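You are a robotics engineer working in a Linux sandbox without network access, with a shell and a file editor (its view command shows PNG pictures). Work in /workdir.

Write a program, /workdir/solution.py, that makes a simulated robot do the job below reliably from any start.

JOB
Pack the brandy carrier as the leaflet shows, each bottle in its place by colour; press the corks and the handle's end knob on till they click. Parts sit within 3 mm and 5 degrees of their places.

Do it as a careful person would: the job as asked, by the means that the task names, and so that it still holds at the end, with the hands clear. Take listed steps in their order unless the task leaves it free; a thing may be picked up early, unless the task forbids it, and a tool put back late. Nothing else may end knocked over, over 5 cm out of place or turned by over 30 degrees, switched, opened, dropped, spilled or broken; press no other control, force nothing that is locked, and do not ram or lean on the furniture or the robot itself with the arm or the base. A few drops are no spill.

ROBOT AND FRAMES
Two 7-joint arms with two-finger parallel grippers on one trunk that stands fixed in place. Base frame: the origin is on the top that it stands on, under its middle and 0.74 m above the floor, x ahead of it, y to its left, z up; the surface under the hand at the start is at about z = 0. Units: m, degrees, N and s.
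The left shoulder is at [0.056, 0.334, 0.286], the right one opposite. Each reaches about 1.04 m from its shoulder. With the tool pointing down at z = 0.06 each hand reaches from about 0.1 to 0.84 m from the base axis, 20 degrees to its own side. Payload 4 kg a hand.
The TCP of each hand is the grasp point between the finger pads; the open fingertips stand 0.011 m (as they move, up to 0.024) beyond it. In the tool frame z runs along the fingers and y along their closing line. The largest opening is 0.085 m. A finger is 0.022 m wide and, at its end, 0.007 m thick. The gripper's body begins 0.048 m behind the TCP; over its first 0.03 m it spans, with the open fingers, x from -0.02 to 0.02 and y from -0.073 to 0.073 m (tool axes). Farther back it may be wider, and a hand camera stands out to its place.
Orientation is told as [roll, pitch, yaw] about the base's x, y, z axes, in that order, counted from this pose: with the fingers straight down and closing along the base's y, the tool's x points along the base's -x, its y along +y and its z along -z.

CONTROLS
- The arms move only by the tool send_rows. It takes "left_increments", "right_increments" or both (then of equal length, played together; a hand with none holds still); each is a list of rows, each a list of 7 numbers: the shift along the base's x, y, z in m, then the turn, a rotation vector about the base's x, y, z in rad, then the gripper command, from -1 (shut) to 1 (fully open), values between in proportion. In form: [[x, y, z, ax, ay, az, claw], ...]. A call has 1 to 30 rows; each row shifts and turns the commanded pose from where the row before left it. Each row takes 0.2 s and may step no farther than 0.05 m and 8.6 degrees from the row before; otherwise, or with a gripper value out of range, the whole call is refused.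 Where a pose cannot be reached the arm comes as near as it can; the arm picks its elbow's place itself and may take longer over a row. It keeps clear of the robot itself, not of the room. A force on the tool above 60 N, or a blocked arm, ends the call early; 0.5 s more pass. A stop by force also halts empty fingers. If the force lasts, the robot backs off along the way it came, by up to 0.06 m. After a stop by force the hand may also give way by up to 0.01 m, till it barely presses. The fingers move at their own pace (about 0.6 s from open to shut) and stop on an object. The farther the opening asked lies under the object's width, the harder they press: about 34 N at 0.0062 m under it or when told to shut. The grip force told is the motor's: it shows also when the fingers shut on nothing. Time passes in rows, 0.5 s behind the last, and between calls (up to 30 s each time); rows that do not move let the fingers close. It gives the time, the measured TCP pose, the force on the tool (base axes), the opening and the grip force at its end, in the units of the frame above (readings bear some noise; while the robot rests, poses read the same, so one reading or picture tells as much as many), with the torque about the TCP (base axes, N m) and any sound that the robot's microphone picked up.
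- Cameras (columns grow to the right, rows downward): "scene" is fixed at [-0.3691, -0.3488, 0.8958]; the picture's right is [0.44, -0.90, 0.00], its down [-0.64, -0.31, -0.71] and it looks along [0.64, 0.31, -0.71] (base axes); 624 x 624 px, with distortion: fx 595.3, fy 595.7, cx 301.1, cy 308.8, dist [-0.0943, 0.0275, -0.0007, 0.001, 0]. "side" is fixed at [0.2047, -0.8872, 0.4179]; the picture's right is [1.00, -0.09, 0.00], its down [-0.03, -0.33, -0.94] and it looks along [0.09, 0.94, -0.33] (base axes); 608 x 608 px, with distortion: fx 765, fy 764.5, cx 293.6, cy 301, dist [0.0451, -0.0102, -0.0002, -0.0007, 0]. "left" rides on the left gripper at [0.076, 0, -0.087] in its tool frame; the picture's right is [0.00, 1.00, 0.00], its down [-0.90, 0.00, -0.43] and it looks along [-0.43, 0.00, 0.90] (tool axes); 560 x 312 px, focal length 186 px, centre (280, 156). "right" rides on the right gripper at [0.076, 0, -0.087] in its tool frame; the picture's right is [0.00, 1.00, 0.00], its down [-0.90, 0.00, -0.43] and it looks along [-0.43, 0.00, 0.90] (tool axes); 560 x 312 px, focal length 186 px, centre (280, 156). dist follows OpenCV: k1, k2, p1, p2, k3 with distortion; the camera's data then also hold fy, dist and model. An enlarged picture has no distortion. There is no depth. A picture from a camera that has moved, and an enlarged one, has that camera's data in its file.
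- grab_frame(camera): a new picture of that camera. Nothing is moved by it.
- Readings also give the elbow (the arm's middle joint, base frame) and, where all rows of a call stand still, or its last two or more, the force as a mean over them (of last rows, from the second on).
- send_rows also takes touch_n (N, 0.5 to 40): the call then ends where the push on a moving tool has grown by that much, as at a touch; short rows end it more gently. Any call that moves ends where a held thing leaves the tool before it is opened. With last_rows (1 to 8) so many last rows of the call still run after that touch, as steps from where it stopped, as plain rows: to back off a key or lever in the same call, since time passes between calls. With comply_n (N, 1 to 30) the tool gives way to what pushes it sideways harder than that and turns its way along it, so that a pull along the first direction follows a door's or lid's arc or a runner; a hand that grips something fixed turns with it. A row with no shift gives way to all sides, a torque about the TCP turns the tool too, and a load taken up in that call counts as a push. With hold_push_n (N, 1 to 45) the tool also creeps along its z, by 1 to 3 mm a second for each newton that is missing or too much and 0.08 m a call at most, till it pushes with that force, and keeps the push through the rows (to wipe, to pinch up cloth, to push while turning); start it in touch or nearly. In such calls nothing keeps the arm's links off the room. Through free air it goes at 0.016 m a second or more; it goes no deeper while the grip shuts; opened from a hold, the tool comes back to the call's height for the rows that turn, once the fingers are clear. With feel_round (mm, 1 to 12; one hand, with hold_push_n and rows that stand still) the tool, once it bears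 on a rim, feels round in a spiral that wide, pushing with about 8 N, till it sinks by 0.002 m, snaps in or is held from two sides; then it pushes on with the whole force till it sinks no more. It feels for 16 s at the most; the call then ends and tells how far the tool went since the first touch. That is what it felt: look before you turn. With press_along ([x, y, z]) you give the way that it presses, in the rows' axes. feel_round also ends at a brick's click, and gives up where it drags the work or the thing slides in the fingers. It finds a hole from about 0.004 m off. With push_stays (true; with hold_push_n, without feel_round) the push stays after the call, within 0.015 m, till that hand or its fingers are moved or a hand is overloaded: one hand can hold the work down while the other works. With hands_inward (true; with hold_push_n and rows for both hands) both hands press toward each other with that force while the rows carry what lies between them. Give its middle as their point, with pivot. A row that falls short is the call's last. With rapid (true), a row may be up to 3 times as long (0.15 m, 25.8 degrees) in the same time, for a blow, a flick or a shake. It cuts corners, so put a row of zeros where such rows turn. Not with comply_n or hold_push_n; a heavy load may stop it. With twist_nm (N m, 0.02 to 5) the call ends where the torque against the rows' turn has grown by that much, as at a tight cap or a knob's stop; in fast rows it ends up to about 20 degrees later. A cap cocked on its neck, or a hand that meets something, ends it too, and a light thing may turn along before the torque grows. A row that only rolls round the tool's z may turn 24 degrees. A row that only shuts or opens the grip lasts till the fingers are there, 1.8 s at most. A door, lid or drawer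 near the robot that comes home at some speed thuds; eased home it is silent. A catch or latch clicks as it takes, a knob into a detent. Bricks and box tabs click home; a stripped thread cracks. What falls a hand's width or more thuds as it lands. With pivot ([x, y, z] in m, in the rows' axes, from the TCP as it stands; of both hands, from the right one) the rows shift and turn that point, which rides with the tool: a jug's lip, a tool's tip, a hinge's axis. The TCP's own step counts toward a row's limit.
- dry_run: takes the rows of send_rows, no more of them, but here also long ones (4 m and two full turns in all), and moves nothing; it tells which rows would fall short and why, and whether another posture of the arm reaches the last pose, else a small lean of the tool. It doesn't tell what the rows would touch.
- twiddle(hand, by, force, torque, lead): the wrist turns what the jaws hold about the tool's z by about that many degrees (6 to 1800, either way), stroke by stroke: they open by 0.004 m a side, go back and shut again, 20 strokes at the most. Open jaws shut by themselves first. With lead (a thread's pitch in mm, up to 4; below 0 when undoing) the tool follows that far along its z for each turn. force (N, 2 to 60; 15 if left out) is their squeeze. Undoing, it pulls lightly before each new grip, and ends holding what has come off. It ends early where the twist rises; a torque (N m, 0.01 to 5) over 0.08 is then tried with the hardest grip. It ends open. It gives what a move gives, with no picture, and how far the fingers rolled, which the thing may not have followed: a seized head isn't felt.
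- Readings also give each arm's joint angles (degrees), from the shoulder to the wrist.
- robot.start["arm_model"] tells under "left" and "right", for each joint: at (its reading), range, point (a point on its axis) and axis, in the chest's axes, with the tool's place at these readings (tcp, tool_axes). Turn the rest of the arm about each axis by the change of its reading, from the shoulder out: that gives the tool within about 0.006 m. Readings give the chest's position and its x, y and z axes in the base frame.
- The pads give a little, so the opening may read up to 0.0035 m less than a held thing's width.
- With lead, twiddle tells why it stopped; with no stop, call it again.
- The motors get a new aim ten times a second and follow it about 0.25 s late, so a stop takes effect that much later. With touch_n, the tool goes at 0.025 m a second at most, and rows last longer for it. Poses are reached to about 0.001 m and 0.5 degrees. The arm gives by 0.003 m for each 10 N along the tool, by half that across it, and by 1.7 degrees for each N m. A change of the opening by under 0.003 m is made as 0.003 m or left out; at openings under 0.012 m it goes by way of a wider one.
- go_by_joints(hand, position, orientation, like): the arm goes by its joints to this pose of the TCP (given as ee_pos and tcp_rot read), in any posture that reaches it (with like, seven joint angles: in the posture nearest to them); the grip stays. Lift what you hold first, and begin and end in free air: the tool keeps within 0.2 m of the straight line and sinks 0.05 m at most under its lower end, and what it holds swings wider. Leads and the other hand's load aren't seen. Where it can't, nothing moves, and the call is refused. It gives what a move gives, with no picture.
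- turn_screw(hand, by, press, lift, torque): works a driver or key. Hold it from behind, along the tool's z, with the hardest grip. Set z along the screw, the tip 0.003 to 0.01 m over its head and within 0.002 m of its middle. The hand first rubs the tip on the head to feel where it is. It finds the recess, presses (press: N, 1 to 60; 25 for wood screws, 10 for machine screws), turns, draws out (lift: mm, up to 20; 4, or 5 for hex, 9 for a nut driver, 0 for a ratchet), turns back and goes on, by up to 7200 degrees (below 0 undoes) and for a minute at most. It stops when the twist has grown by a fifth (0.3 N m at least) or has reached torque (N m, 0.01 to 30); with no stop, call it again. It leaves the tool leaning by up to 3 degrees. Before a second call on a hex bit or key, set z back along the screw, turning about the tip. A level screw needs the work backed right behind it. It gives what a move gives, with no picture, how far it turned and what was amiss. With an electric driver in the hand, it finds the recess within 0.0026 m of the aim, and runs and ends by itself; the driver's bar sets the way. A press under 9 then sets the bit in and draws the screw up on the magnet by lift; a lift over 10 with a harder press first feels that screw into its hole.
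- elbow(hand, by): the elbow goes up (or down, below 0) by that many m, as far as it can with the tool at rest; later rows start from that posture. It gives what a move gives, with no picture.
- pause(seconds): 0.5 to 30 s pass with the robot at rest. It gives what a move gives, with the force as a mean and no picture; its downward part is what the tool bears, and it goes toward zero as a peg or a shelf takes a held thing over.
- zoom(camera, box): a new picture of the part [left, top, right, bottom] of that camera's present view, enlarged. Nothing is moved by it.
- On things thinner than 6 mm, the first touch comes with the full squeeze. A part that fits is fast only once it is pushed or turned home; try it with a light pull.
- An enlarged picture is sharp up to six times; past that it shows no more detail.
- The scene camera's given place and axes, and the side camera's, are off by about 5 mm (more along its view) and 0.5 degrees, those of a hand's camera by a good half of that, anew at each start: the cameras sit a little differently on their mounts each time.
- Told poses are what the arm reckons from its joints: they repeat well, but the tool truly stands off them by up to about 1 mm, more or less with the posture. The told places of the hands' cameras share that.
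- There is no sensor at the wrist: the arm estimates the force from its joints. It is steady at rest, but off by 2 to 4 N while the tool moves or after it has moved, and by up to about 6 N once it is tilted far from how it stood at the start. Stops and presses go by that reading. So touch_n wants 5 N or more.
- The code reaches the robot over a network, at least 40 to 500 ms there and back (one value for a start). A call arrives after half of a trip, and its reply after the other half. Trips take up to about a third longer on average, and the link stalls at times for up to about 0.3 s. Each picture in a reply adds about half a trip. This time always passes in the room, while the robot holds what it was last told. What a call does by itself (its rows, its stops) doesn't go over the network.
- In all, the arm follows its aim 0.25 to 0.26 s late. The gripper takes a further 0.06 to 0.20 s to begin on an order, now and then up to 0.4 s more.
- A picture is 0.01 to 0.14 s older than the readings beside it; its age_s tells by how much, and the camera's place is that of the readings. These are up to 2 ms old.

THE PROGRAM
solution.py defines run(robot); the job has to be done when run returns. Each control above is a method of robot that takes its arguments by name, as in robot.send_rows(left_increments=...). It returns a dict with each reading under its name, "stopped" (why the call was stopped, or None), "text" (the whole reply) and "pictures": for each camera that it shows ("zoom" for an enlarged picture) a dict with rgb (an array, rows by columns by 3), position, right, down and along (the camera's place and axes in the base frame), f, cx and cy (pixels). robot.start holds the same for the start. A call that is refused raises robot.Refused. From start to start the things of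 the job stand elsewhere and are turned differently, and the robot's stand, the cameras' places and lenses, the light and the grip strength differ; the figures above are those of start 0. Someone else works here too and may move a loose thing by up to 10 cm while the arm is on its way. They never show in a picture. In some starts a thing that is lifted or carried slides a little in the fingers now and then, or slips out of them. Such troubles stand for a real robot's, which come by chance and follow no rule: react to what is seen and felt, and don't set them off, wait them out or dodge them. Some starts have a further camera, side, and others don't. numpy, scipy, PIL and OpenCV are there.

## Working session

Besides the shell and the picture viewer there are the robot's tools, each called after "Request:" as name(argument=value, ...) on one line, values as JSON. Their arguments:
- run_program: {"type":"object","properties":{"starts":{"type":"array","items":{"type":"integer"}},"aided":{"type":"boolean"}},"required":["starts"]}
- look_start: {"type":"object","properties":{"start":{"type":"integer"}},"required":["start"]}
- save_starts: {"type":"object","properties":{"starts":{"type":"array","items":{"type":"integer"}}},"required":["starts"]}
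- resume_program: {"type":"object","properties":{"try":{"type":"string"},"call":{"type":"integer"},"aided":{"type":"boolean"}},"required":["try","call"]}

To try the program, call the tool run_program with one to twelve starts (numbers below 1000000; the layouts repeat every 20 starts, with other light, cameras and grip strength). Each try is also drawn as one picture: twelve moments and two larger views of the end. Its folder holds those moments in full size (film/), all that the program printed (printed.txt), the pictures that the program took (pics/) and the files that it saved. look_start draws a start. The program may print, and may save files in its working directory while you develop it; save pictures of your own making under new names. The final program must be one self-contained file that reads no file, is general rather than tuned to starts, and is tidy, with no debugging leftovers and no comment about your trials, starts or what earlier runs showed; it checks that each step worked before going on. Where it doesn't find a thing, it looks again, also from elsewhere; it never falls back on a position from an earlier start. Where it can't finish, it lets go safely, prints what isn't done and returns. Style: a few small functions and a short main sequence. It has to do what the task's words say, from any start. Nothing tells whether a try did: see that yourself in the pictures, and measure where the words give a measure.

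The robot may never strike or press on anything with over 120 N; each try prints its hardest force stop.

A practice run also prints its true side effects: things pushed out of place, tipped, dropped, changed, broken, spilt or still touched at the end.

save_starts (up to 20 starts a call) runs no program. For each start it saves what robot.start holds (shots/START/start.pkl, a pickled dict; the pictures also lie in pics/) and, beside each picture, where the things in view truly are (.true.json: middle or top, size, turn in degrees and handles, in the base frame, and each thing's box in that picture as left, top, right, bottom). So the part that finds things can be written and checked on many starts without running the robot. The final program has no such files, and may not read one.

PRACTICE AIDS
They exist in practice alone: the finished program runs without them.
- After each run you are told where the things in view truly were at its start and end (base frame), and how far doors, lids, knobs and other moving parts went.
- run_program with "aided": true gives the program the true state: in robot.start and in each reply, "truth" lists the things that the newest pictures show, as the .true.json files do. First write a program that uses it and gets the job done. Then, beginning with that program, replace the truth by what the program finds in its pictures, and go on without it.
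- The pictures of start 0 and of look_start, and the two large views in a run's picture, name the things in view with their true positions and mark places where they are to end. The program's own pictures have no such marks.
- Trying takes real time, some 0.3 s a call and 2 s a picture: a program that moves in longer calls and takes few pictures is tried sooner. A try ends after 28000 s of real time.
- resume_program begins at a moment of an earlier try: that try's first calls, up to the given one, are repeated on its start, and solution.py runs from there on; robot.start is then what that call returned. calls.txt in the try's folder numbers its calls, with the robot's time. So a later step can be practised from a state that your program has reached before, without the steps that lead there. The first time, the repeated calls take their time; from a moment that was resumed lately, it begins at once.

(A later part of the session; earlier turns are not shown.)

```bash
cd /workdir; mkdir -p src_v3; cp src/* src_v3/; cat src/p1_geometry.py src/p2_models.py
```

```text
"""Packs the brandy carrier: divider cards, bottles, corks, handle rod and end knob.

Lengths are in mm and angles in degrees; a pose is a 4 x 4 matrix. Things are found by their
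colours in views from above, and placed exactly by fitting their outlines to enlarged pictures.
"""
import copy
import functools
import itertools
from collections import namedtuple

import cv2
import numpy as np
from scipy.optimize import least_squares
from scipy.spatial.transform import Rotation


class Trouble(Exception):
    """A step did not go as planned."""


# ---------------------------------------------------------------- poses


def shift(x=0.0, y=0.0, z=0.0):
    pose = np.eye(4)
    pose[:3, 3] = x, y, z
    return pose


def turn(x=0.0, y=0.0, z=0.0):
    """The pose turned by this rotation vector."""
    pose = np.eye(4)
    pose[:3, :3] = cv2.Rodrigues(np.radians([x, y, z]).astype(float))[0]
    return pose


def nudge(six):
    """The pose for a shift and a rotation vector."""
    return shift(*six[:3]) @ turn(*six[3:])


def difference(start, end):
    """The shift and the rotation vector, in base axes, that lead from one pose to the other."""
    rotation = Rotation.from_matrix(end[:3, :3] @ start[:3, :3].T)
    return np.r_[end[:3, 3] - start[:3, 3], rotation.as_rotvec(degrees=True)]


def apply(pose, points):
    return np.asarray(points) @ pose[:3, :3].T + pose[:3, 3]


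def inverse(pose):
    return np.linalg.inv(pose)


def length(vectors):
    return np.linalg.norm(vectors, axis=-1)


def unit(vectors):
    return vectors / (length(vectors)[..., None] + 1e-9)


def cross(a, b):
    return np.array([a[1] * b[2] - a[2] * b[1], a[2] * b[0] - a[0] * b[2], a[0] * b[1] - a[1] * b[0]])


def bearing(vector):
    return np.degrees(np.arctan2(vector[1], vector[0]))


def wrap(angle):
    return (angle + 180) % 360 - 180


def pointing(heading, tilt=0.0):
    """The tool pointing down, its camera toward heading; with tilt the fingers lead that way."""
    return turn(z=heading) @ turn(x=180) @ turn(y=tilt)


# ---------------------------------------------------------------- shapes


def span(x, y, z):
    """A box, as its lowest and highest corner, from its ranges; a single r stands for -r..r."""
    return np.array([(-r, r) if np.isscalar(r) else sorted(r) for r in (x, y, z)], float).T


def grid(*axes):
    return np.array(list(itertools.product(*axes)), float)


def ring(radius, z, count=32):
    angles = np.linspace(0, 2 * np.pi, count + 1)
    return np.c_[radius * np.cos(angles), radius * np.sin(angles), np.full(count + 1, z)]


def rectangle(x, y, z):
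    (x0, y0, _), (x1, y1, _) = span(x, y, 0)
    return np.array([[x0, y0, z], [x1, y0, z], [x1, y1, z], [x0, y1, z], [x0, y0, z]])


def frame(x, y, z):
    """The edges of a box."""
    low, high = (rectangle(x, y, level) for level in z)
    return [low, high, *np.stack([low[:4], high[:4]], axis=1)]


class Shape:
    """A solid of boxes and of a profile [(radius, z), ...] turned about z.
    Its edges (polylines) and its colours ({colour: points}) show a camera where it is."""

    def __init__(self, boxes=(), profile=(), edges=(), colours=None):
        self.boxes, self.edges, self.colours = list(boxes), list(edges), colours
        self.cones = [(low, high) for low, high in zip(profile, profile[1:]) if high[1] > low[1]]
        corners = np.concatenate(self.boxes + [span(r, r, (z, z)) for r, z in profile])
        self.bounds = np.array([corners.min(axis=0), corners.max(axis=0)])
        self.middle, self.corners = self.bounds.mean(axis=0), grid(*self.bounds.T)

    def distance(self, points):
        """Roughly how far the points lie outside the solid (inside: below 0)."""
        gaps = [np.maximum(low - points, points - high) for low, high in self.boxes]
        radius, z = length(points[:, :2]), points[:, 2]
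        for (r0, z0), (r1, z1) in self.cones:
            gaps.append(np.c_[radius - np.interp(z, (z0, z1), (r0, r1)), np.maximum(z0 - z, z - z1)])
        return np.min([length(np.maximum(gap, 0)) + np.minimum(gap.max(axis=1), 0) for gap in gaps], axis=0)

    def skin(self, spacing):
        """Points all over the surface."""
        points = []
        for low, high in self.boxes:
            block = grid(*(np.linspace(a, b, int((b - a) / spacing) + 2) for a, b in zip(low, high)))
            points.append(block[((block == low) | (block == high)).any(axis=1)])
        for low, high in self.cones:
            for radius, z in np.linspace(low, high, int((high[1] - low[1]) / spacing) + 2):
                points.append(ring(radius, z, int(2 * np.pi * radius / spacing) + 4))
        return np.concatenate(points)

    def outline(self, eye):
        """Points on the edges and on the contours seen from eye, and the lines' directions there."""
        lines = list(self.edges)
        for (r0, z0), (r1, z1) in self.cones:
            cosine = (r0 + (r1 - r0) * (eye[2] - z0) / (z1 - z0)) / length(eye[:2])
            for side in (-1, 1) if abs(cosine) < 1 else ():
                spin = turn(z=bearing(eye) + side * np.degrees(np.arccos(cosine)))
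                lines.append(apply(spin, [[r0, 0, z0], [r1, 0, z1]]))
        spacing = np.clip(length(self.bounds[1] - self.bounds[0]) / 60, 0.8, 3)
        pieces = [np.linspace(a, b, int(length(b - a) / spacing) + 2)
                  for line in lines for a, b in zip(line, line[1:])]
        starts, ends = np.concatenate([p[:-1] for p in pieces]), np.concatenate([p[1:] for p in pieces])
        return (starts + ends) / 2, unit(ends - starts)


class Thing:
    """A shape that stands somewhere."""

    def __init__(self, shape, pose):
        self.shape, self.pose = shape, pose

    def middle(self):
        return apply(self.pose, self.shape.middle)

    def distance(self, points, most):
        """How far the points lie from the thing, told up to `most`."""
        corners = apply(self.pose, self.shape.corners)
        gaps = np.full(points.shape[:-1], float(most))
        near = np.flatnonzero(gaps.size and cv2.inRange(points.reshape(1, -1, 3), corners.min(axis=0) - most, corners.max(axis=0) + most))
        if len(near):
            gaps.flat[near] = np.minimum(self.shape.distance(apply(inverse(self.pose), points.reshape(-1, 3)[near])), most)
        return gaps


# ---------------------------------------------------------------- the parts, the room and the hand

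FLOOR, RIM, POST_TOP, HOLE = 8, 58, 169, 152    # heights in the carrier; its plum logo faces -y
SIDES = (-1, 1)

CARRIER = Shape(
    boxes=[span(74, 49.4, (0, FLOOR)), span(66, 1.5, (0, RIM))]
    + [span(74, (43.5 * s, 49.4 * s), (0, RIM)) for s in SIDES]
    + [span((66 * s, 74 * s), 49.4, (0, RIM)) for s in SIDES]
    + [span((66 * s, 74 * s), 14, (0, POST_TOP)) for s in SIDES],
    edges=frame(74, 49.4, (0, RIM)) + [rectangle(66, 43.5, RIM), rectangle(66, 1.5, RIM)]
    + [edge for s in SIDES for edge in frame((66 * s, 74 * s), 14, (RIM, POST_TOP))[1:]]
    + [apply(shift(z=HOLE) @ turn(y=90), ring(6.7, x, 20)) for x in (-74, -66, 66, 74)],
    colours={"wood": np.r_[grid((-66, -22, 22, 66), (-43, 0, 43), (8, 52)), grid((-70, 70), (0,), (90, 125, 160))]})
CARD = Shape(boxes=[span(43, 1.5, (0, 50))],
             edges=[rectangle(43, 1.5, 50), *(grid((43 * s,), np.linspace(-1.2, 1.2, 16), (50,)) for s in SIDES)],
             colours={"wood": grid((-35, -20, 0, 20, 35), (0,), (25, 35, 45))})
BOTTLE = Shape(profile=[(20, 0), (20.2, 22), (20.2, 70), (20, 77), (18.5, 82), (10.7, 96.5), (10.6, 118)],
               edges=[ring(20.2, 22), ring(20.2, 70), ring(18.5, 82), ring(10.7, 112), ring(10.6, 118)],
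               colours={"label": np.r_[ring(16, 30, 8), ring(16, 60, 8), ring(12, 85, 8), [[0, 0, 100]]]})
CORK = Shape(profile=[(4.5, 0), (6.8, 4), (7, 14.5), (11.85, 14.5), (11.85, 25)],
             edges=[ring(4.5, 0, 16), ring(11.85, 14.5), ring(11.85, 25)],
             colours={"brown": np.r_[ring(7, 19, 6), [[0, 0, 14], [0, 0, 24]]]})
KNOB = Shape(profile=[(10.85, 0), (10.85, 19), (8, 22)], edges=[ring(10.85, 0), ring(6.9, 0), ring(10.85, 19), ring(8, 22)],
             colours={"brown": np.r_[ring(6, 5, 6), ring(6, 16, 6)]})
ROD = Shape(profile=[(8, 0), (11, 3), (11, 20), (6, 20), (6, 179), (4.4, 181)],
            edges=[ring(8, 0), ring(11, 3), ring(11, 20), ring(6, 179, 72), ring(4.4, 181, 16)],
            colours={"brown": ring(5, 10, 4), "wood": grid((0,), (0,), range(30, 180, 12))})

# The fixed rail that offers rod and knob, the stand of the cards and the plate beside them.
RACK = Shape(
    boxes=[span(19, (-85, 185), (0, 8)), span(19, (-58, -48), (0, 24)), span(19, (60, 70), (0, 24)),
           span(19, (155, 173), (0, 17)), span((-133, -30), (55, 145), (0, 20)),
           span((-257, -171), (42, 178), (0, 18))],
    colours={"dark": np.r_[grid((-14, 14), range(-70, 180, 30), (8,)), grid((-120, -45), (100,), (20,)),
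                           grid((-250, -214, -178), (48, 85, 135, 172), (18,))],
             "wood": np.r_[grid((0,), range(-60, 90, 20), (26,)), grid((-110, -81, -52), (75, 125), (45,))]})
LEAFLET_LEAN = turn(y=30)
LEAFLET = Shape(boxes=[span((-6, 10), 215, (-5, 302)), span((0, 110), 180, (0, 200))],
                colours={"wood": np.r_[grid((0,), (-175, -150, -120, -92), (16, 44, 72)),
                                       grid((0,), (140, 2, -134), (112, 202)), [[0, 2, 30]]]})

SHOULDER = np.array([60, 330, 286])
ROOM = [Thing(Shape(boxes=[span(2000, 2000, (-100, 0))]), shift()),
        Thing(Shape(boxes=[span((-145, 75), 34, (70, 120))], profile=[(52, 0), (52, 100), (24, 100), (24, 900)]), shift()),
        *(Thing(Shape(profile=[(50, 0), (50, 200), (75, 200), (75, 340)]), shift(60, 330 * s)) for s in SIDES)]

# The hand camera's nominal place in the tool frame, and edges of the open hand in its view.
CAMERA = shift(76.2, 0.1, -86.7) @ turn(y=-25.48) @ turn(z=90)
HAND_EDGES = np.array([
    [[-10.8, 42.5, -24.5], [-10.7, 42.5, 3.5]], [[-5, 42.5, 11.2], [5, 42.5, 11.2]],
    [[10.5, 45, 8.5], [10.5, 49.3, 8.5]], [[11, 44.5, -26], [11, 48.3, -26]],
    [[11.15, 49, -22], [11.15, 49, -2]], [[7.1, 55.85, -21], [7.15, 55.8, -11]],
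    [[-20.5, 46.95, -25.95], [-19.7, 37.45, -37.15]], [[9.6, 8.2, -47.65], [9.6, 14.4, -47.65]],
    [[10, 6.65, -48.2], [10, 0.85, -49.8]], [[10.5, 15.3, -49.25], [10.5, 15.35, -51.5]]])
OPEN_HAND = Shape(boxes=[span(1, 1, 1)], edges=[*HAND_EDGES, *HAND_EDGES * [1, -1, 1]])
WRIST = Shape(boxes=[span(20, 38, (-80, -48)), span((66, 100), 16, (-118, -84)), span((30, 80), 8, (-135, -105)),
                     span((0, 82), 47, (-185, -140)), span((-62, -30), 25, (-138, -88))],
              profile=[(48, -340), (48, -140), (42, -135), (40, -75)])


def fingertip(opening):
    """How far the fingertips stand beyond the TCP."""
    return min(np.sqrt(57.2 ** 2 - (opening / 2 - 4.9) ** 2) - 32, 24.5)


def fingers(opening):
    """The two fingers with their links, in the tool frame."""
    half, tip = opening / 2, fingertip(opening)
    knuckle = [np.interp(opening, (0, 42.5, 85), values) for values in ((55.2, 60.8, 62.1), (-63.5, -73.8, -87.3))]
    sections = [(x, half + y0, half + y1, tip + z0, tip + z1) for x, y0, y1, z0, z1 in
                ((11, 0, 7, -38, 0), (7.5, 0, 13.5, -38, -17), (20, 1, 14, -60, -39), (14, 7, 26, -58, -42))]
    sections += [(14, y - 5.5, y + 5.5, z - 5.5, z + 5.5) for y, z in np.linspace((half + 25.7, tip - 51), knuckle, 7)]
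    sections += [(14, 14, knuckle[0] - 6, -90, knuckle[1])]
    return Shape(boxes=[span(x, (s * y0, s * y1), (z0, z1)) for x, y0, y1, z0, z1 in sections for s in SIDES])


@functools.lru_cache
def hand_points(opening):
    """Points all over the hand, with the room that each wants round it."""
    near, far = fingers(opening).skin(6), WRIST.skin(16)
    points = np.r_[near, far]
    return points, np.interp(-points[:, 2], (40, 50, 110, 200), (0, 2, 2, 8))


# ---------------------------------------------------------------- how each kind of part is handled

HALF_TURNS = [shift(), turn(z=180)]
ANY_TURN = [turn(z=angle) for angle in range(0, 360, 15)]
ALONG_Y = turn(z=90) @ turn(y=90)       # as rod and knob lie on the rail

Hold = namedtuple("Hold", "drawback width pose")


def hold(drawback, width, place, tilt=0, depth=0, aside=0):
    """A way to hold a part: the tool leans by tilt, and its fingertips reach `depth` past this place on the part."""
    return Hold(drawback, width, place @ pointing(0, tilt) @ shift(aside, 0, depth - fingertip(width)))


def resting(shape, tilt, spacing=20):
    """The poses, one for each heading, in which the shape rests on the origin with its axis tilted so."""
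    pose = turn(y=tilt) @ shift(*-shape.middle)
    pose = shift(z=-apply(pose, shape.skin(3))[:, 2].min()) @ pose
    return [turn(z=heading) @ pose for heading in range(0, 360, spacing if tilt % 180 else 360)]


# holds:  how the fingers may take it, and slack: how much wider they come for it;
# spins:  turns that leave it the same, and tilts: those of its axis at which it rests on the table;
# above:  its pose, counted from its seat, from where it comes down;
# legs:   the runs of such poses that lead it home, each of them aimed anew;
# beyond: how far past its seat it is pushed to feel it, and short: how far before its seat it may stop;
# clicks: whether it is then pressed on; hands: those that may put it in.
Kind = namedtuple("Kind", "shape holds slack spins tilts above legs beyond short clicks hands",
                  defaults=((), 6, 4, False, ("left", "right")))

CORNER_FIRST = [shift(x, 0, z) @ turn(y=tilt)
                for x, z, tilt in ((-2, 58, 3), (-2, 50, 3), (2, 49.5, 3), (2.5, 44, 3), (2, 38, 0), (2, 0, 0))]
KINDS = {
    "carrier": Kind(CARRIER, [hold(0, 8, shift(70 * s, 0, 142) @ turn(z=90 * t)) for s in SIDES for t in SIDES],
                    24, [shift()], (), shift(z=30)),
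    "card": Kind(CARD, [hold(abs(tilt - 15) / 15, 3, shift(x, 0, 40), tilt, 8)
                        for x, tilt in ((-20, 15), (-19, 20), (-18, 25), (20, -15), (18, -25))],
                 24, HALF_TURNS, (), shift(z=176), [CORNER_FIRST]),
    "bottle": Kind(BOTTLE, [*(hold(((tilt - 5) / 25) ** 2, 21.2, shift(z=108), tilt, 10 - abs(tilt) / 8)
                              for tilt in range(-40, 41, 10)),
                            *(hold(3, 40.4, shift(z=58), tilt * s, 10) for tilt in (45, 90) for s in SIDES)],
                   24, ANY_TURN, (0, 90), shift(z=176), [[shift(z=58), shift()]]),
    "cork": Kind(CORK, [*(hold(((tilt - 8) / 25) ** 2, 24, shift(z=20), tilt, 7 - abs(tilt) / 11)
                          for tilt in (-45, *range(-40, 41, 10), 45)),
                        *(hold(2, 24, shift(z=20), tilt * s, 5) for tilt in (65, 90) for s in SIDES),
                        *(hold(2, 24, shift(z=20), 135 * s, 0.5, -6 * s) for s in SIDES)],
                 24, ANY_TURN, (0, 64.3, 90, 180), shift(z=71), [[shift(z=20), shift()]], short=7, clicks=True),
    "rod": Kind(ROD, [hold(abs(tilt + 120) / 20 + (7 - depth) / 2, 22, shift(z=8.5 - depth / 2), tilt, depth)
                      for depth in (7, 4) for tilt in (-120, -115, -110)],
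                24, HALF_TURNS, (91.8,), shift(43, 0, -171),
                [[shift(z=start), shift(z=end)] for start, end in ((-171, -153), (-153, -31), (-31, -13), (-13, 0))],
                beyond=0, hands=("right",)),
    "knob": Kind(KNOB, [hold(abs(tilt - 90) / 15, 22, shift(z=13.5), tilt * s, max(4.5 - abs(tilt - 90) / 8, 2))
                        for tilt in (90, 82, 75, 45, 135) for s in SIDES],
                 12, ANY_TURN, (90, 0, 180), shift(43, 0, 22), [[shift(z=22), shift()]],
                 beyond=2, clicks=True, hands=("left",))}


class Part(Thing):
    """A part of the job, with its seat on the part that takes it. Its pose is None while it is not known."""

    def __init__(self, name, base=None, seat=None):
        self.name, self.kind, self.base, self.seat = name, KINDS[name.split()[-1]], base, seat
        super().__init__(self.kind.shape, None)
        self.colours = {name.split()[0] if colour == "label" else colour: points
                        for colour, points in self.shape.colours.items()}
        self.packed = self.clicked = False
        self.home = None        # where it was last taken from
        self.handler = None     # the arm that put it in, and that tool's pose counted from its seat

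    def goal(self):
        return self.base.pose @ self.seat

    def way_in(self):
        """The direction in which it goes home."""
        return self.goal()[:3, 2] * -np.sign(self.kind.legs[0][0][2, 3])

    def done(self):
        return self.packed and self.clicked >= self.kind.clicks


def leaflet_steps(carrier):
    """The parts in the leaflet's order: cards, back row, front row, corks, rod, knob."""
    cells = zip(("red", "black", "blue", "purple", "yellow", "green"), grid((22.5, -22.5), (-45, 0, 45)))
    bottles = [Part(f"{colour} bottle", carrier, shift(x, y, FLOOR)) for colour, (y, x) in cells]
    return [*(Part(f"{side} card", carrier, shift(22.5 * s, 0, FLOOR) @ turn(z=90))
              for side, s in zip(("left", "right"), SIDES)),
            *bottles,
            *(Part(f"{bottle.name}'s cork", bottle, shift(z=105.5)) for bottle in bottles),
            Part("handle rod", carrier, shift(94.5, 0, HOLE) @ turn(y=-90)),
            Part("end knob", carrier, shift(-74, 0, HOLE) @ turn(y=-90))]
```

```bash
cd /workdir; cat src/p3_vision.py src/p4_survey.py src/p5_arm.py
```

```text
# ---------------------------------------------------------------- fitting outlines to pictures


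class View:
    """A picture with the pose of its camera and the hand that may hide part of it."""

    def __init__(self, picture, pose, hand=()):
        self.rgb, self.pose, self.hand = picture["rgb"], pose, list(hand)
        self.focal, self.centre = picture["f"], np.array([picture["cx"], picture["cy"]]) - 0.5
        self.size = np.array(self.rgb.shape[1::-1])
        self.lab = cv2.cvtColor(self.rgb.astype(np.float32) / 255, cv2.COLOR_RGB2Lab)

    def pixels(self, points):
        local = apply(inverse(self.pose), points)
        return self.centre + self.focal * local[..., :2] / np.maximum(local[..., 2:], 1)

    def shows(self, points, things):
        """Which points lie in the picture, with none of the things in front of them."""
        pixels = self.pixels(points)
        shown = ((pixels > 2) & (pixels < self.size - 3)).all(axis=1)
        rays = points[:, None] + unit(self.pose[:3, 3] - points)[:, None] * np.arange(1.5, 200, 2)[:, None]
        rays = np.where(length(rays - self.pose[:3, 3])[..., None] > 45, rays, rays[:, :1])
        for thing in things:
            shown[shown] = (thing.distance(rays[shown], 0) > -0.2).all(axis=1)
        return shown


def sample(image, pixels):
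    return cv2.remap(image, pixels.astype(np.float32), None, cv2.INTER_LINEAR)


class Trace:
    """The visible outline of a thing in one view, and the picture's edges near it."""

    def __init__(self, view, thing, others):
        points, directions = thing.shape.outline(apply(inverse(thing.pose), view.pose[:3, 3]))
        shown = view.shows(apply(thing.pose, points), [thing, *others, *view.hand])
        self.view, self.points, self.directions = view, points[shown], directions[shown]
        depth = length(apply(thing.pose, self.points) - view.pose[:3, 3])
        self.scale = np.median(depth) / view.focal if shown.any() else 1    # mm a pixel

    def project(self, pose):
        return self.view.pixels(apply(pose, self.points))

    def normals(self, pose):
        along = self.view.pixels(apply(pose, self.points + 0.1 * self.directions)) - self.project(pose)
        return unit(along[:, ::-1] * [1, -1])

    def match(self, pose_for, amounts, changes, blur):
        """How well the outline lies on edges after each of these small changes of the amounts."""
        pixels, normals = self.project(pose_for(amounts)), self.normals(pose_for(amounts)).astype(np.float32)
        slopes = np.array([self.project(pose_for(amounts + step)) - pixels for step in 0.1 * np.eye(6)]) / 0.1
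        sigma = max(blur / self.scale, 1)
        image = cv2.GaussianBlur(self.view.lab, (0, 0), sigma)
        down, right = (2.5 * sigma * part for part in np.gradient(image, axis=(0, 1)))
        tensor = np.dstack([(right * right).sum(2), 2 * (right * down).sum(2), (down * down).sum(2)])
        found = sample(tensor, pixels + np.tensordot(changes, slopes, 1))
        across = np.einsum("kni,ni->kn", found, normals[:, [0, 0, 1]] * normals[:, [0, 1, 1]])
        contrast = np.sqrt(np.maximum(across, 0))
        return (contrast / (contrast + 20)).sum(axis=1)

    def latch(self, pose, window):
        """Notes the sharpest edge within `window` of each point."""
        pixels, self.across = self.project(pose), self.normals(pose)
        reach = int(window / self.scale) + 2
        steps = np.arange(-reach - 1, reach + 2)
        strips = sample(cv2.GaussianBlur(self.view.lab, (0, 0), 0.9),
                        pixels[:, None] + self.across[:, None] * steps[:, None])
        contrast = length(strips[:, 2:] - strips[:, :-2])
        before, peak, after = contrast[:, :-2], contrast[:, 1:-1], contrast[:, 2:]
        rating = peak * ((peak >= before) & (peak > after)) * (1 - 0.6 * (steps[2:-2] / reach) ** 2)
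        best = np.arange(len(pixels)), rating.argmax(axis=1)
        fraction = (before - after)[best] / np.minimum(2 * (before + after - 2 * peak)[best], -1e-6)
        self.edges = pixels + self.across * (steps[2:-2][best[1]] + np.clip(fraction, -0.5, 0.5))[:, None]
        self.found = rating[best] > 2.5

    def misses(self, pose):
        """How far the points are from their edges, in mm."""
        return (((self.project(pose) - self.edges) * self.across).sum(axis=1) * self.scale)[self.found]


def fit(thing, views, play, pivot=None, others=(), tolerance=0.2):
    """The pose that lays the thing's outline on the views' edges, and the share of it that then does.
    It may have shifted along and turned about the pivot's axes (or its own) by the six amounts of play."""
    pivot = thing.pose if pivot is None else pivot
    local = inverse(pivot) @ thing.pose

    def pose_for(amounts):
        return pivot @ nudge(amounts * play) @ local

    def trace(amounts):
        traces = [Trace(view, Thing(thing.shape, pose_for(amounts)), others) for view in views]
        return [trace for trace in traces if len(trace.points) > 8]

    random, amounts = np.random.default_rng(0), np.zeros(6)
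    traces = trace(amounts)
    for share in (1, 0.4, 0.15) if traces else ():
        tries = share * random.uniform(-1, 1, (2500, 6)) * random.uniform(0.4, 1, (2500, 1)) * np.sign(play)
        score = sum(trace.match(pose_for, amounts, tries, share * max(play[:3]) / 5) for trace in traces)
        amounts = amounts + tries[np.argmax(score * (1 - 0.02 * length(amounts + tries) ** 2))]
    traces = trace(amounts)
    if not traces:
        return thing.pose, 0
    count = sum(len(trace.points) for trace in traces)

    def residuals(values):
        misses = np.concatenate([trace.misses(pose_for(values)) for trace in traces]) / tolerance
        return np.r_[misses / (1 + misses ** 2) ** 0.35 * np.sqrt(80 / count), 2 * values]

    for window in (1.2, 0.8, 0.5):
        for trace in traces:
            trace.latch(pose_for(amounts), window)
        amounts = least_squares(residuals, amounts, max_nfev=8).x
    hits = sum((np.abs(t.misses(pose_for(amounts))) < 0.2 + 0.5 * t.scale).sum() for t in traces)
    return pose_for(amounts), hits / count


# ---------------------------------------------------------------- finding things by colour

CELL, CORNER, CELLS = 4, (-80, -600), (215, 335)    # the searched part of the table, as a raster


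def colour_masks(rgb):
    """Which pixels have which colour, with the table taken as white."""
    rgb = rgb.astype(np.float32)
    bright, spread = rgb.max(axis=2), np.ptp(rgb, axis=2)
    pale = (spread < 0.2 * bright) & (bright >= np.median(bright))
    white = np.median(rgb[pale], axis=0) if pale.any() else np.float32(190)
    hue, saturation, value = cv2.split(cv2.cvtColor(rgb / white, cv2.COLOR_RGB2HSV))

    def hues(low, high, least_saturation=0.33, least_value=0.1):
        return ((hue - low) % 360 < high - low) & (saturation > least_saturation) & (value > least_value)

    grey = (saturation < 0.35) | (np.abs(hue - 225) < 40)
    return {"red": hues(-20, 12), "brown": hues(14, 29.5), "wood": hues(28.5, 42), "yellow": hues(43, 60, 0.55, 0.4),
            "green": hues(90, 150), "blue": hues(200, 230, 0.55, 0.35), "purple": hues(250, 300),
            "dark": grey & (value < 0.58), "black": value < 0.25}


class Survey:
    """Views of the table from several sides, in which things are found one after the other."""

    def __init__(self, views):
        self.views, self.masks = views, [colour_masks(view.rgb) for view in views]
        self.open = [np.ones(view.rgb.shape[:2], np.float32) for view in views]
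        for view, pixels in zip(views, self.open):
            for thing in view.hand:
                self.paint_out(thing, view, pixels)

    @staticmethod
    def paint_out(thing, view, pixels):
        shape = thing.shape
        for piece in [Shape(boxes=[box]) for box in shape.boxes] + [Shape(profile=cone) for cone in shape.cones]:
            points = apply(thing.pose, piece.skin(15))
            points = points[apply(inverse(view.pose), points)[:, 2] > 20]
            if len(points):
                hull = cv2.convexHull(view.pixels(points).round().astype(np.int32))
                cv2.fillConvexPoly(pixels, hull, 0)
                cv2.polylines(pixels, [hull], True, 0, 2)

    def set_aside(self, thing):
        """Leaves the thing's pixels out of later searches."""
        for view, pixels in zip(self.views, self.open):
            self.paint_out(thing, view, pixels)

    def layer(self, colour, z):
        """For each cell at this height, about the share of the views that see the colour there."""
        sums = np.zeros((*CELLS[::-1], 2), np.float32)
        for view, masks, pixels in zip(self.views, self.masks, self.open):
            lens = np.array([[view.focal, 0, view.centre[0]], [0, view.focal, view.centre[1]], [0, 0, 1]])
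            plane = np.array([[CELL, 0, CORNER[0]], [0, CELL, CORNER[1]], [0, 0, z], [0, 0, 1]])
            sums += cv2.warpPerspective(np.dstack([masks[colour] * pixels, pixels]), lens @ inverse(view.pose)[:3] @ plane,
                                        CELLS, flags=cv2.INTER_LINEAR | cv2.WARP_INVERSE_MAP)
        return sums[..., 0] / (sums[..., 1] + 1)

    def find(self, colours, rests):
        """Where the coloured points fit best, in one of the rests and shifted over the table; and how well."""
        layers, best = {}, (None, -1)
        for rest in rests:
            total = []
            for colour, points in colours.items():
                for x, y, z in np.round(apply(rest, points) / CELL).astype(int):
                    if (colour, z) not in layers:
                        layers[colour, z] = np.pad(self.layer(colour, z * CELL), 100)
                    total.append(layers[colour, z][100 + y:100 + y + CELLS[1], 100 + x:100 + x + CELLS[0]])
            _, score, _, cell = cv2.minMaxLoc(cv2.GaussianBlur(sum(total) / len(total), (0, 0), 0.7))
            if score > best[1]:
                best = shift(*np.add(CORNER, CELL * np.array(cell))) @ rest, score
        return best

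    def find_loose(self, part):
        """The pose of a part that rests on the table, its usual way up unless another fits clearly better; or None."""
        finds = [self.find(part.colours, resting(part.shape, tilt)) for tilt in part.kind.tilts]
        pose, score = max(finds, key=lambda found: found[1] * (1.5 if found is finds[0] else 1), default=(None, 0))
        if score < 0.2:
            return None
        self.set_aside(Thing(part.shape, pose))
        return pose


# ---------------------------------------------------------------- the arms

UPPER_ARM, FOREARM, HAND = 420.8, 314.3, 309.7


def off_shoulder(tool):
    """The tool's pose, moved aside as far as the nearer shoulder needs at that height."""
    away = tool[:2, 3] - SHOULDER[:2] * (1, np.sign(tool[1, 3]))
    return shift(*unit(away) * max(np.interp(tool[2, 3], (130, 230), (70, 145)) - length(away), 0)) @ tool


def raised(tool, *heights):
    return [off_shoulder(shift(z=height) @ tool) for height in heights]


class Arm:
    """One arm with its gripper and its hand camera."""

    def __init__(self, robot, side):
        self.robot, self.side, self.sign = robot, side, 1 if side == "left" else -1
        self.shoulder = SHOULDER * [1, self.sign, 1]
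        self.rest = shift(260, 490 * self.sign, 380) @ pointing(40 * self.sign, 10)
        self.camera = CAMERA            # where the camera truly sits on the tool
        self.bias = np.zeros(3)         # the camera's reckoning of the TCP less the arm's
        self.lift = 0                   # what its reckoning of heights lacks
        self.claw, self.heard = 1, ""
        self.part = self.hold = None    # the part in the fingers and how it was taken
        self.grasp = None               # its pose in the tool frame
        self.mishaps = []               # poses at which something went wrong
        self.note(robot.start)

    def note(self, reply):
        self.reply, self.opening = reply, 1000 * self.read("grip_width", reply)
        self.pose = shift(*1000 * self.read("ee_pos", reply) + self.bias)
        self.pose[:3, :3] = Rotation.from_euler("xyz", self.read("tcp_rot", reply), degrees=True).as_matrix()
        self.pose = self.pose @ turn(y=180)
        self.load()

    def read(self, name, reply=None):
        return np.array((reply or self.reply)[f"{self.side}_{name}"])

    def hand(self):
        return [Thing(fingers(self.opening), self.pose), Thing(WRIST, self.pose)]

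    def load(self):
        """The part in the fingers, placed where the hand now is."""
        if self.part is None:
            return []
        self.part.pose = self.pose @ self.grasp
        return [self.part]

    def posture(self, pose):
        """The elbow's place and the wrist's three angles, with the elbow straight above; None out of reach."""
        wrist = apply(pose, [0, 0, -HAND])
        ray = wrist - self.shoulder
        reach = length(ray)
        if not 270 < reach < 715:
            return None
        rise = np.arcsin(ray[2] / reach) + np.arccos((UPPER_ARM ** 2 + reach ** 2 - FOREARM ** 2) / (2 * UPPER_ARM * reach))
        facing = turn(z=bearing(ray))
        elbow = self.shoulder + apply(facing, [UPPER_ARM * np.cos(rise), 0, UPPER_ARM * np.sin(rise)])
        forearm, side, x, z = unit(wrist - elbow), facing[:3, 1], pose[:3, 0], pose[:3, 2]
        hinge = unit(cross(forearm, z))
        angles = np.degrees([np.arctan2(cross(side, hinge) @ forearm, side @ hinge), np.arccos(forearm @ z),
                             np.arctan2(x @ hinge, x @ cross(z, hinge))])
        return (elbow, angles) if abs(angles[0]) < 90 and 15 < angles[1] < 111 and abs(angles[2]) < 160 else None

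    def strain(self, pose):
        """How awkward the pose is for the arm; infinite out of reach, or unless the fingers close level and from above."""
        posture = self.posture(pose) if abs(pose[2, 1]) < 0.06 and pose[2, 2] < -0.66 else None
        if posture is None:
            return np.inf
        reach = length(apply(pose, [0, 0, -HAND]) - self.shoulder)
        across = min(self.sign * pose[1, 3], 0)
        return (np.sum(((posture[1] - [0, 65, 0]) / [65, 48, 130]) ** 4) + ((reach - 492) / 195) ** 8 + (across / 200) ** 2
                + sum(4 * np.exp(-length(difference(pose, bad) / np.repeat([100, 25], 3)) ** 2) for bad in self.mishaps))

    def polar(self, pose):
        """The wrist's bearing and range from the shoulder, the TCP's height, and the tool's heading and tilt."""
        ray = apply(pose, [0, 0, -HAND]) - self.shoulder
        heading, tilt = bearing(pose[:2, 1]) + 90, bearing([-pose[2, 2], pose[2, 0]])
        return np.array([bearing(ray), length(ray[:2]), pose[2, 3], wrap(heading - bearing(ray)), tilt])

    def arc(self, start, end, height, detour=None):
        """Level poses at this height that swing round the shoulder from above start to above end;
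        with a detour, at that range."""
        corners = np.linspace(self.polar(start), self.polar(end), 4)
        if detour:
            corners[1:3, 0], corners[1:3, 1] = corners[::3, 0], detour
        steps = [np.linspace(a, b, int(np.max(np.abs(b - a) / [3, 25, np.inf, 7, 6])) + 2)[1:]
                 for a, b in zip(corners, corners[1:])]
        poses = [shift(*self.shoulder) @ turn(z=angle) @ shift(reach) @ pointing(heading, tilt) @ shift(z=HAND)
                 for angle, reach, _, heading, tilt in np.concatenate([corners[:1], *steps])]
        return [off_shoulder(shift(z=height - pose[2, 3]) @ pose) for pose in poses]

    def follow(self, poses, step=35, against=None, **options):
        """Moves through the poses in straight rows of `step` at most, and the arm `against` the opposite way.
        Tells why it stopped early, if it did."""
        changes = []
        for start, end in zip([self.pose, *poses], poses):
            change = difference(start, end)
            count = int(max(length(change[:3]) / step, length(change[3:]) / 8)) + 1
            changes += [np.r_[change[:3] / 1000, np.radians(change[3:])] / count] * count
        movers = [(self, 1)] + [(against, -1)] * bool(against)
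        for first in range(0, len(changes), 30):
            reply = self.robot.send_rows(**options, **{
                f"{arm.side}_increments": [[*sign * change, arm.claw] for change in changes[first:first + 30]]
                for arm, sign in movers})
            for arm, _ in movers:
                arm.note(reply)
            self.heard += reply["text"].partition("heard:")[2]
            if reply["stopped"] or "out of reach" in reply["text"]:
                return reply["stopped"] or "out of reach"
        return None

    def move(self, poses, **options):
        reason = self.follow(poses, **options)
        if reason:
            raise Trouble(f"the {self.side} hand stopped on its way: {reason}")

    def grip(self, opening):
        self.claw = min(opening / 42.5 - 1, 1)
        self.follow([self.pose])

    def grips(self):
        """Whether the fingers stand as wide as the part that they should hold."""
        return self.part is not None and max(self.hold.width - 3.5, 1.2) < self.opening < self.hold.width + 1.5

    def raise_elbow(self):
        """Brings the elbow back up if it has wandered to the side."""
        posture = self.posture(self.pose)
        if posture is None or length(posture[0] - 1000 * self.read("elbow")) > 90:
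            self.note(self.robot.elbow(hand=self.side, by=0.2))

    def unwind(self):
        """Rises and goes to the rest pose by the joints, so that the elbow stands straight above again."""
        self.follow(raised(self.pose, self.rest[2, 3] - self.pose[2, 3]))
        angles = Rotation.from_matrix((self.rest @ turn(y=180))[:3, :3]).as_euler("xyz", degrees=True)
        self.note(self.robot.go_by_joints(hand=self.side, position=list(self.rest[:3, 3] / 1000),
                                          orientation=list(angles), like=[-40, -15, 0, 110, 0, 75, 0]))

    def view(self, box=None):
        """A new picture from the hand camera, or of a part of its view, enlarged."""
        if box is None:
            picture = self.robot.grab_frame(camera=self.side)["pictures"][self.side]
        else:
            picture = self.robot.zoom(camera=self.side, box=[int(edge) for edge in box])["pictures"]["zoom"]
        told = shift(*1000 * np.array(picture["position"]) + [0, 0, self.lift])
        told[:3, :3] = Rotation.from_matrix(np.c_[picture["right"], picture["down"], picture["along"]]).as_matrix()
        self.pose = told @ inverse(CAMERA)
        self.bias = self.pose[:3, 3] - 1000 * self.read("ee_pos")
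        self.load()
        return View(picture, self.pose @ self.camera, self.hand())

    def look_at(self, thing):
        """A picture enlarged to the thing."""
        local = apply(inverse(self.pose @ self.camera) @ thing.pose, thing.shape.skin(20))
        pixels = np.clip(186.2 * local[:, :2] / np.maximum(local[:, 2:], 1), [-280, -156], [280, 156])
        low, high, full = pixels.min(axis=0) - 14, pixels.max(axis=0) + 14, np.array([280, 156])
        half = full * np.clip(np.max((high - low) / 2 / full), 1 / 6, 1)
        middle = full + np.clip((low + high) / 2, half - full, full - half)
        return self.view(np.r_[middle - half, middle + half])

    def calibrate(self, views):
        """Finds where the camera sits on the tool, from pictures of the open fingers."""
        views = [View(dict(rgb=v.rgb, f=v.focal, cx=v.centre[0] + 0.5, cy=v.centre[1] + 0.5), shift()) for v in views]
        tool = inverse(CAMERA)
        for play in (10, 3):
            tool, share = fit(Thing(OPEN_HAND, tool), views, [play] * 3 + [1.2] * 3, tolerance=0.04)
        self.camera = inverse(tool)
        return share
```

```bash
cd /workdir; cat src/p6_scene.py
```

```text
# ---------------------------------------------------------------- what stands where

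LOGO = grid(range(-14, 15, 4), (-49.6,), range(16, 41, 4))
YAWS = [turn(z=angle) for angle in range(0, 180, 4)]


class Scene:
    """What is known to stand where."""

    def __init__(self):
        self.fixed, self.carrier = list(ROOM), Part("carrier")
        self.parts = leaflet_steps(self.carrier)
        self.rod, self.knob = self.parts[-2:]

    def things(self, *but):
        return [thing for thing in (*self.fixed, self.carrier, *self.parts) if thing.pose is not None and thing not in but]

    def place(self, part, pose):
        """Notes the part's pose, and with it that of all that is packed on it."""
        part.pose = pose
        for other in self.parts:
            if other.packed and other.base is part:
                self.place(other, other.goal())

    def refit(self, part, views, *plays, pivot=None, least=0.4):
        """Corrects the part's pose from these views, if they show it there. A later, wider play must fit clearly better."""
        fits = [fit(part, views, play, pivot, self.things(part, ROOM[0])) for play in plays]
        pose, share = fits[np.argmax([share - 0.1 * index for index, (_, share) in enumerate(fits)])]
        if share >= least:
            self.place(part, pose)
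        return share >= least

    def recognise(self, part, views):
        """Tells from close views how the part lies near its noted place; forgets that place if it is not there."""
        x, y, _ = part.middle()
        others, pivot = self.things(part, ROOM[0]), shift(x, y)
        fits = [fit(part, views, (8, 8, 6, 4, 4, 4), shift(*part.middle()), others)]
        fits += [fit(Thing(part.shape, pivot @ rest), views, (14, 14, 1, 0, 0, 12), pivot, others)
                 for tilt in part.kind.tilts for rest in resting(part.shape, tilt)]
        pose, share = max(fits, key=lambda found: found[1])
        part.pose = pose if share > 0.5 else None

    def take_stock(self, views, but=None):
        """Finds the carrier, the loose bottles and corks and whatever is lost in views from above."""
        survey, first = Survey(views), self.carrier.pose is None

        def find(name, shape, rests, least):
            pose, score = survey.find(shape.colours, rests)
            if score < least:
                raise Trouble(f"the {name} is not to be seen")
            survey.set_aside(Thing(shape, pose))
            return pose

        for thing in self.fixed[1:]:
            survey.set_aside(thing)
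        if first:
            rack = find("rack", RACK, [shift()], 0.4)
            offered = shift(-81, 72, 4), shift(-81, 122, 4), shift(0, -93.5, 26) @ ALONG_Y, shift(0, 152, 23.5) @ ALONG_Y
            for part, place in zip([*self.parts[:2], self.rod, self.knob], offered):
                part.pose = rack @ place
        for part in self.parts:
            if part.shape in (BOTTLE, CORK) and not part.packed and part is not but:
                part.pose = None
            elif part.pose is not None and not part.packed:
                survey.set_aside(part)
        pose = find("carrier", CARRIER, YAWS, 0.35)
        if first:
            leans = [turn(z=angle) @ LEAFLET_LEAN for angle in range(-60, 91, 4)]
            self.fixed += [Thing(RACK, rack @ shift(y=-3)), Thing(LEAFLET, find("leaflet", LEAFLET, leans, 0.15))]
        self.place(self.carrier, pose if first or pose[:3, 0] @ self.carrier.pose[:3, 0] > 0 else pose @ turn(z=180))
        self.refit(self.carrier, views, (8, 8, 0, 0, 0, 8), least=0.2)
        for part in self.parts:
            if part.packed:
                survey.set_aside(part)
        for part in self.parts:
            if part.pose is None:
                part.pose = survey.find_loose(part)

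    def face_logo(self, view):
        """Turns the carrier's frame so that -y is the side with the logo, if the view tells which that is."""
        masks = colour_masks(view.rgb)
        for near, far in itertools.permutations(HALF_TURNS):
            points = apply(self.carrier.pose @ near, LOGO)
            if view.shows(points, self.things() + view.hand).mean() > 0.8:
                purple, wood = (sample(masks[colour].astype(np.float32), view.pixels(points)[None]).mean()
                                for colour in ("purple", "wood"))
                if purple > 0.2 or wood > 0.85:
                    self.carrier.pose = self.carrier.pose @ (near if purple > 0.2 else far)
                    return True
        return False


# ---------------------------------------------------------------- planning grips and ways

RELEASE_BY = 10     # how much wider than a part the fingers stand to leave it

Move = namedtuple("Move", "cost arm hold spin goal", defaults=[None] * 4)


def room(cloud, poses, things, most):
    """How much room the cloud of points has from each of the things at these poses, told up to `most`."""
    points = np.concatenate([apply(pose, cloud[0]) for pose in poses])
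    margins = np.tile(cloud[1], len(poses))
    return np.array([min((thing.distance(points, most + margins.max()) - margins).min(), most) for thing in things])


def easiest(arm, choices, opening, things):
    """Of lists of poses, each left upward from its last, the one with the least strain, crowding and hindered sight;
    as its cost and its index."""
    best, cloud = (np.inf, None), hand_points(round(opening))
    for strain, index in sorted((max(map(arm.strain, poses)), index) for index, poses in enumerate(choices)):
        if strain >= best[0]:
            break
        *_, last = poses = choices[index]
        gaps = room(cloud, poses + raised(last, 15, 35, 65, 110), things, 12)
        sight = np.linspace(apply(last, CAMERA[:3, 3]), apply(last, [12, 0, 0]), 30)
        cost = (strain + 3 * np.sum((1 - gaps / 12) ** 2) + 6 * np.sum(np.maximum(1 - gaps / 4, 0))
                + 3 * any(thing.distance(sight, 3).min() < 3 for thing in things))
        if gaps.min() > 0.5 and cost < best[0]:
            best = cost, index
    return best


def route(arm, start, end, things, part=None, hold=None):
    """Poses that lead the hand and its load up, across and down, at the lowest height that clears the things."""
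    points, margins = hand_points(round(arm.opening if part is None else hold.width))
    if part is not None:
        points = np.r_[points, apply(inverse(hold.pose), part.shape.skin(10))]
    cloud = points, np.r_[margins, np.zeros(len(points) - len(margins))]
    least = max(min(start[2, 3], end[2, 3]), 210 if part is None else min(end[2, 3], 310))
    for height, detour in itertools.product(np.arange(least, 460, 20), (None, 300, 420, 540)):
        poses = arm.arc(start, end, height, detour)
        if all(map(arm.posture, poses)) and room(cloud, poses, things, 15).min() >= 14:
            return [poses[0], *poses, poses[-1], end]
    return None


class Planner:
    """Chooses the arm, the hold and the place for the next move of a part."""

    def __init__(self, scene, arms, part):
        self.arms, self.part, self.things = arms, part, scene.things(part)

    def reaches(self, places, arms, slack):
        """For each arm and hold that can have the part at these places: the cost, the part's spin, and the places."""
        kind, found = self.part.kind, {}
        for number, hold in enumerate(kind.holds):
            choices = [[off_shoulder(place @ spin @ hold.pose) for place in places] for spin in kind.spins]
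            for arm in arms:
                cost, index = easiest(arm, choices, hold.width + slack, self.things)
                if index is not None:
                    found[arm, number] = cost + hold.drawback / 2, kind.spins[index], places
        return found

    def standing(self, pose):
        return self.reaches([shift(z=height) @ pose for height in (180, 45, 0)], self.arms, self.part.kind.slack)

    def seated(self, goal):
        kind = self.part.kind
        places = [goal @ place for place in (kind.above, *itertools.chain(*kind.legs), shift())]
        return self.reaches(places, [arm for arm in self.arms if arm.side in kind.hands], RELEASE_BY)

    def link(self, picks, puts):
        """The cheapest move that joins one of the picks to one of the puts."""
        for key in sorted((key for key in picks if key in puts), key=lambda key: picks[key][0] + puts[key][0]):
            arm, hold = key[0], self.part.kind.holds[key[1]]
            (cost, turned, starts), (more, spin, ends) = picks[key], puts[key]
            pick, put = starts[-1] @ turned @ hold.pose, ends[0] @ spin @ hold.pose
            if route(arm, arm.rest, pick, self.things) and route(arm, pick, put, self.things, self.part, hold):
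                return Move(cost + more, arm, hold._replace(pose=turned @ hold.pose), spin @ inverse(turned), ends[-1])
        return Move(np.inf)

    def free_places(self):
        """Poses in which the part could rest for a while, on free spots that both arms reach."""
        spots = grid(range(240, 621, 40), range(-280, 321, 40), (10,))
        gaps = np.min([thing.distance(spots, 130) for thing in self.things[1:]], axis=0)
        costs = 6 * (1 - gaps / 130) ** 2 + length((spots - (400, 0, 10)) / 250) ** 2
        for _ in range(3):
            x, y, _ = spot = spots[costs.argmin()]
            costs[length(spots - spot) < 120] = np.inf
            for tilt in self.part.kind.tilts:
                if tilt == 0 or abs(tilt - 90) < 5:
                    yield from (shift(x, y, 3) @ rest for rest in resting(self.part.shape, tilt, 45))

    def move_to(self, goal):
        """The move to the goal; or first to a free place, where no one hold suits both ends."""
        picks, puts = self.standing(self.part.pose), self.seated(goal)
        best = self.link(picks, puts)
        least = sum(min((end[0] for end in ends.values()), default=np.inf) for ends in (picks, puts))
        for place in self.free_places():
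            if best.cost <= least + 6:
                break
            there = self.standing(place)
            first = self.link(picks, there)
            cost = first.cost + min(self.link(there, puts).cost, least + 40)
            if cost < best.cost:
                best = first._replace(cost=cost)
        if best.cost == np.inf:
            raise Trouble(f"there is no room to move the {self.part.name}")
        return best


def working_spot(scene, arms):
    """A free place for the carrier, its logo toward the robot, that leaves the hands most room for what follows."""
    things, skin = scene.things(scene.carrier, ROOM[0]), CARRIER.skin(15)

    def crowding(pose):
        gaps = np.array([thing.distance(apply(pose, skin), 110).min() for thing in things])
        return (2 * np.sum((1 - gaps / 110) ** 3) + 4 * np.sum(np.maximum(1 - gaps / 40, 0)) + 1000 * (gaps.min() < 12)
                + length((pose[:2, 3] - (380, 70)) / (150, 300)) ** 2)

    def effort(pose):
        trial, total = copy.deepcopy(scene), 0
        trial.carrier.pose = pose
        for part, real in zip(trial.parts, scene.parts):
            if real.pose is not None and real.shape not in (BOTTLE, CORK):
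                planner = Planner(trial, arms, part)
                total += min(planner.link(planner.standing(part.pose), planner.seated(part.goal())).cost, 25)
            part.pose = part.goal()
        return total

    spots = sorted((shift(x, y) @ turn(z=-90) for x, y in grid(range(280, 541, 20), range(-140, 321, 20))), key=crowding)
    return min(spots[:24:2], key=lambda pose: crowding(pose) + effort(pose) / 2)
```

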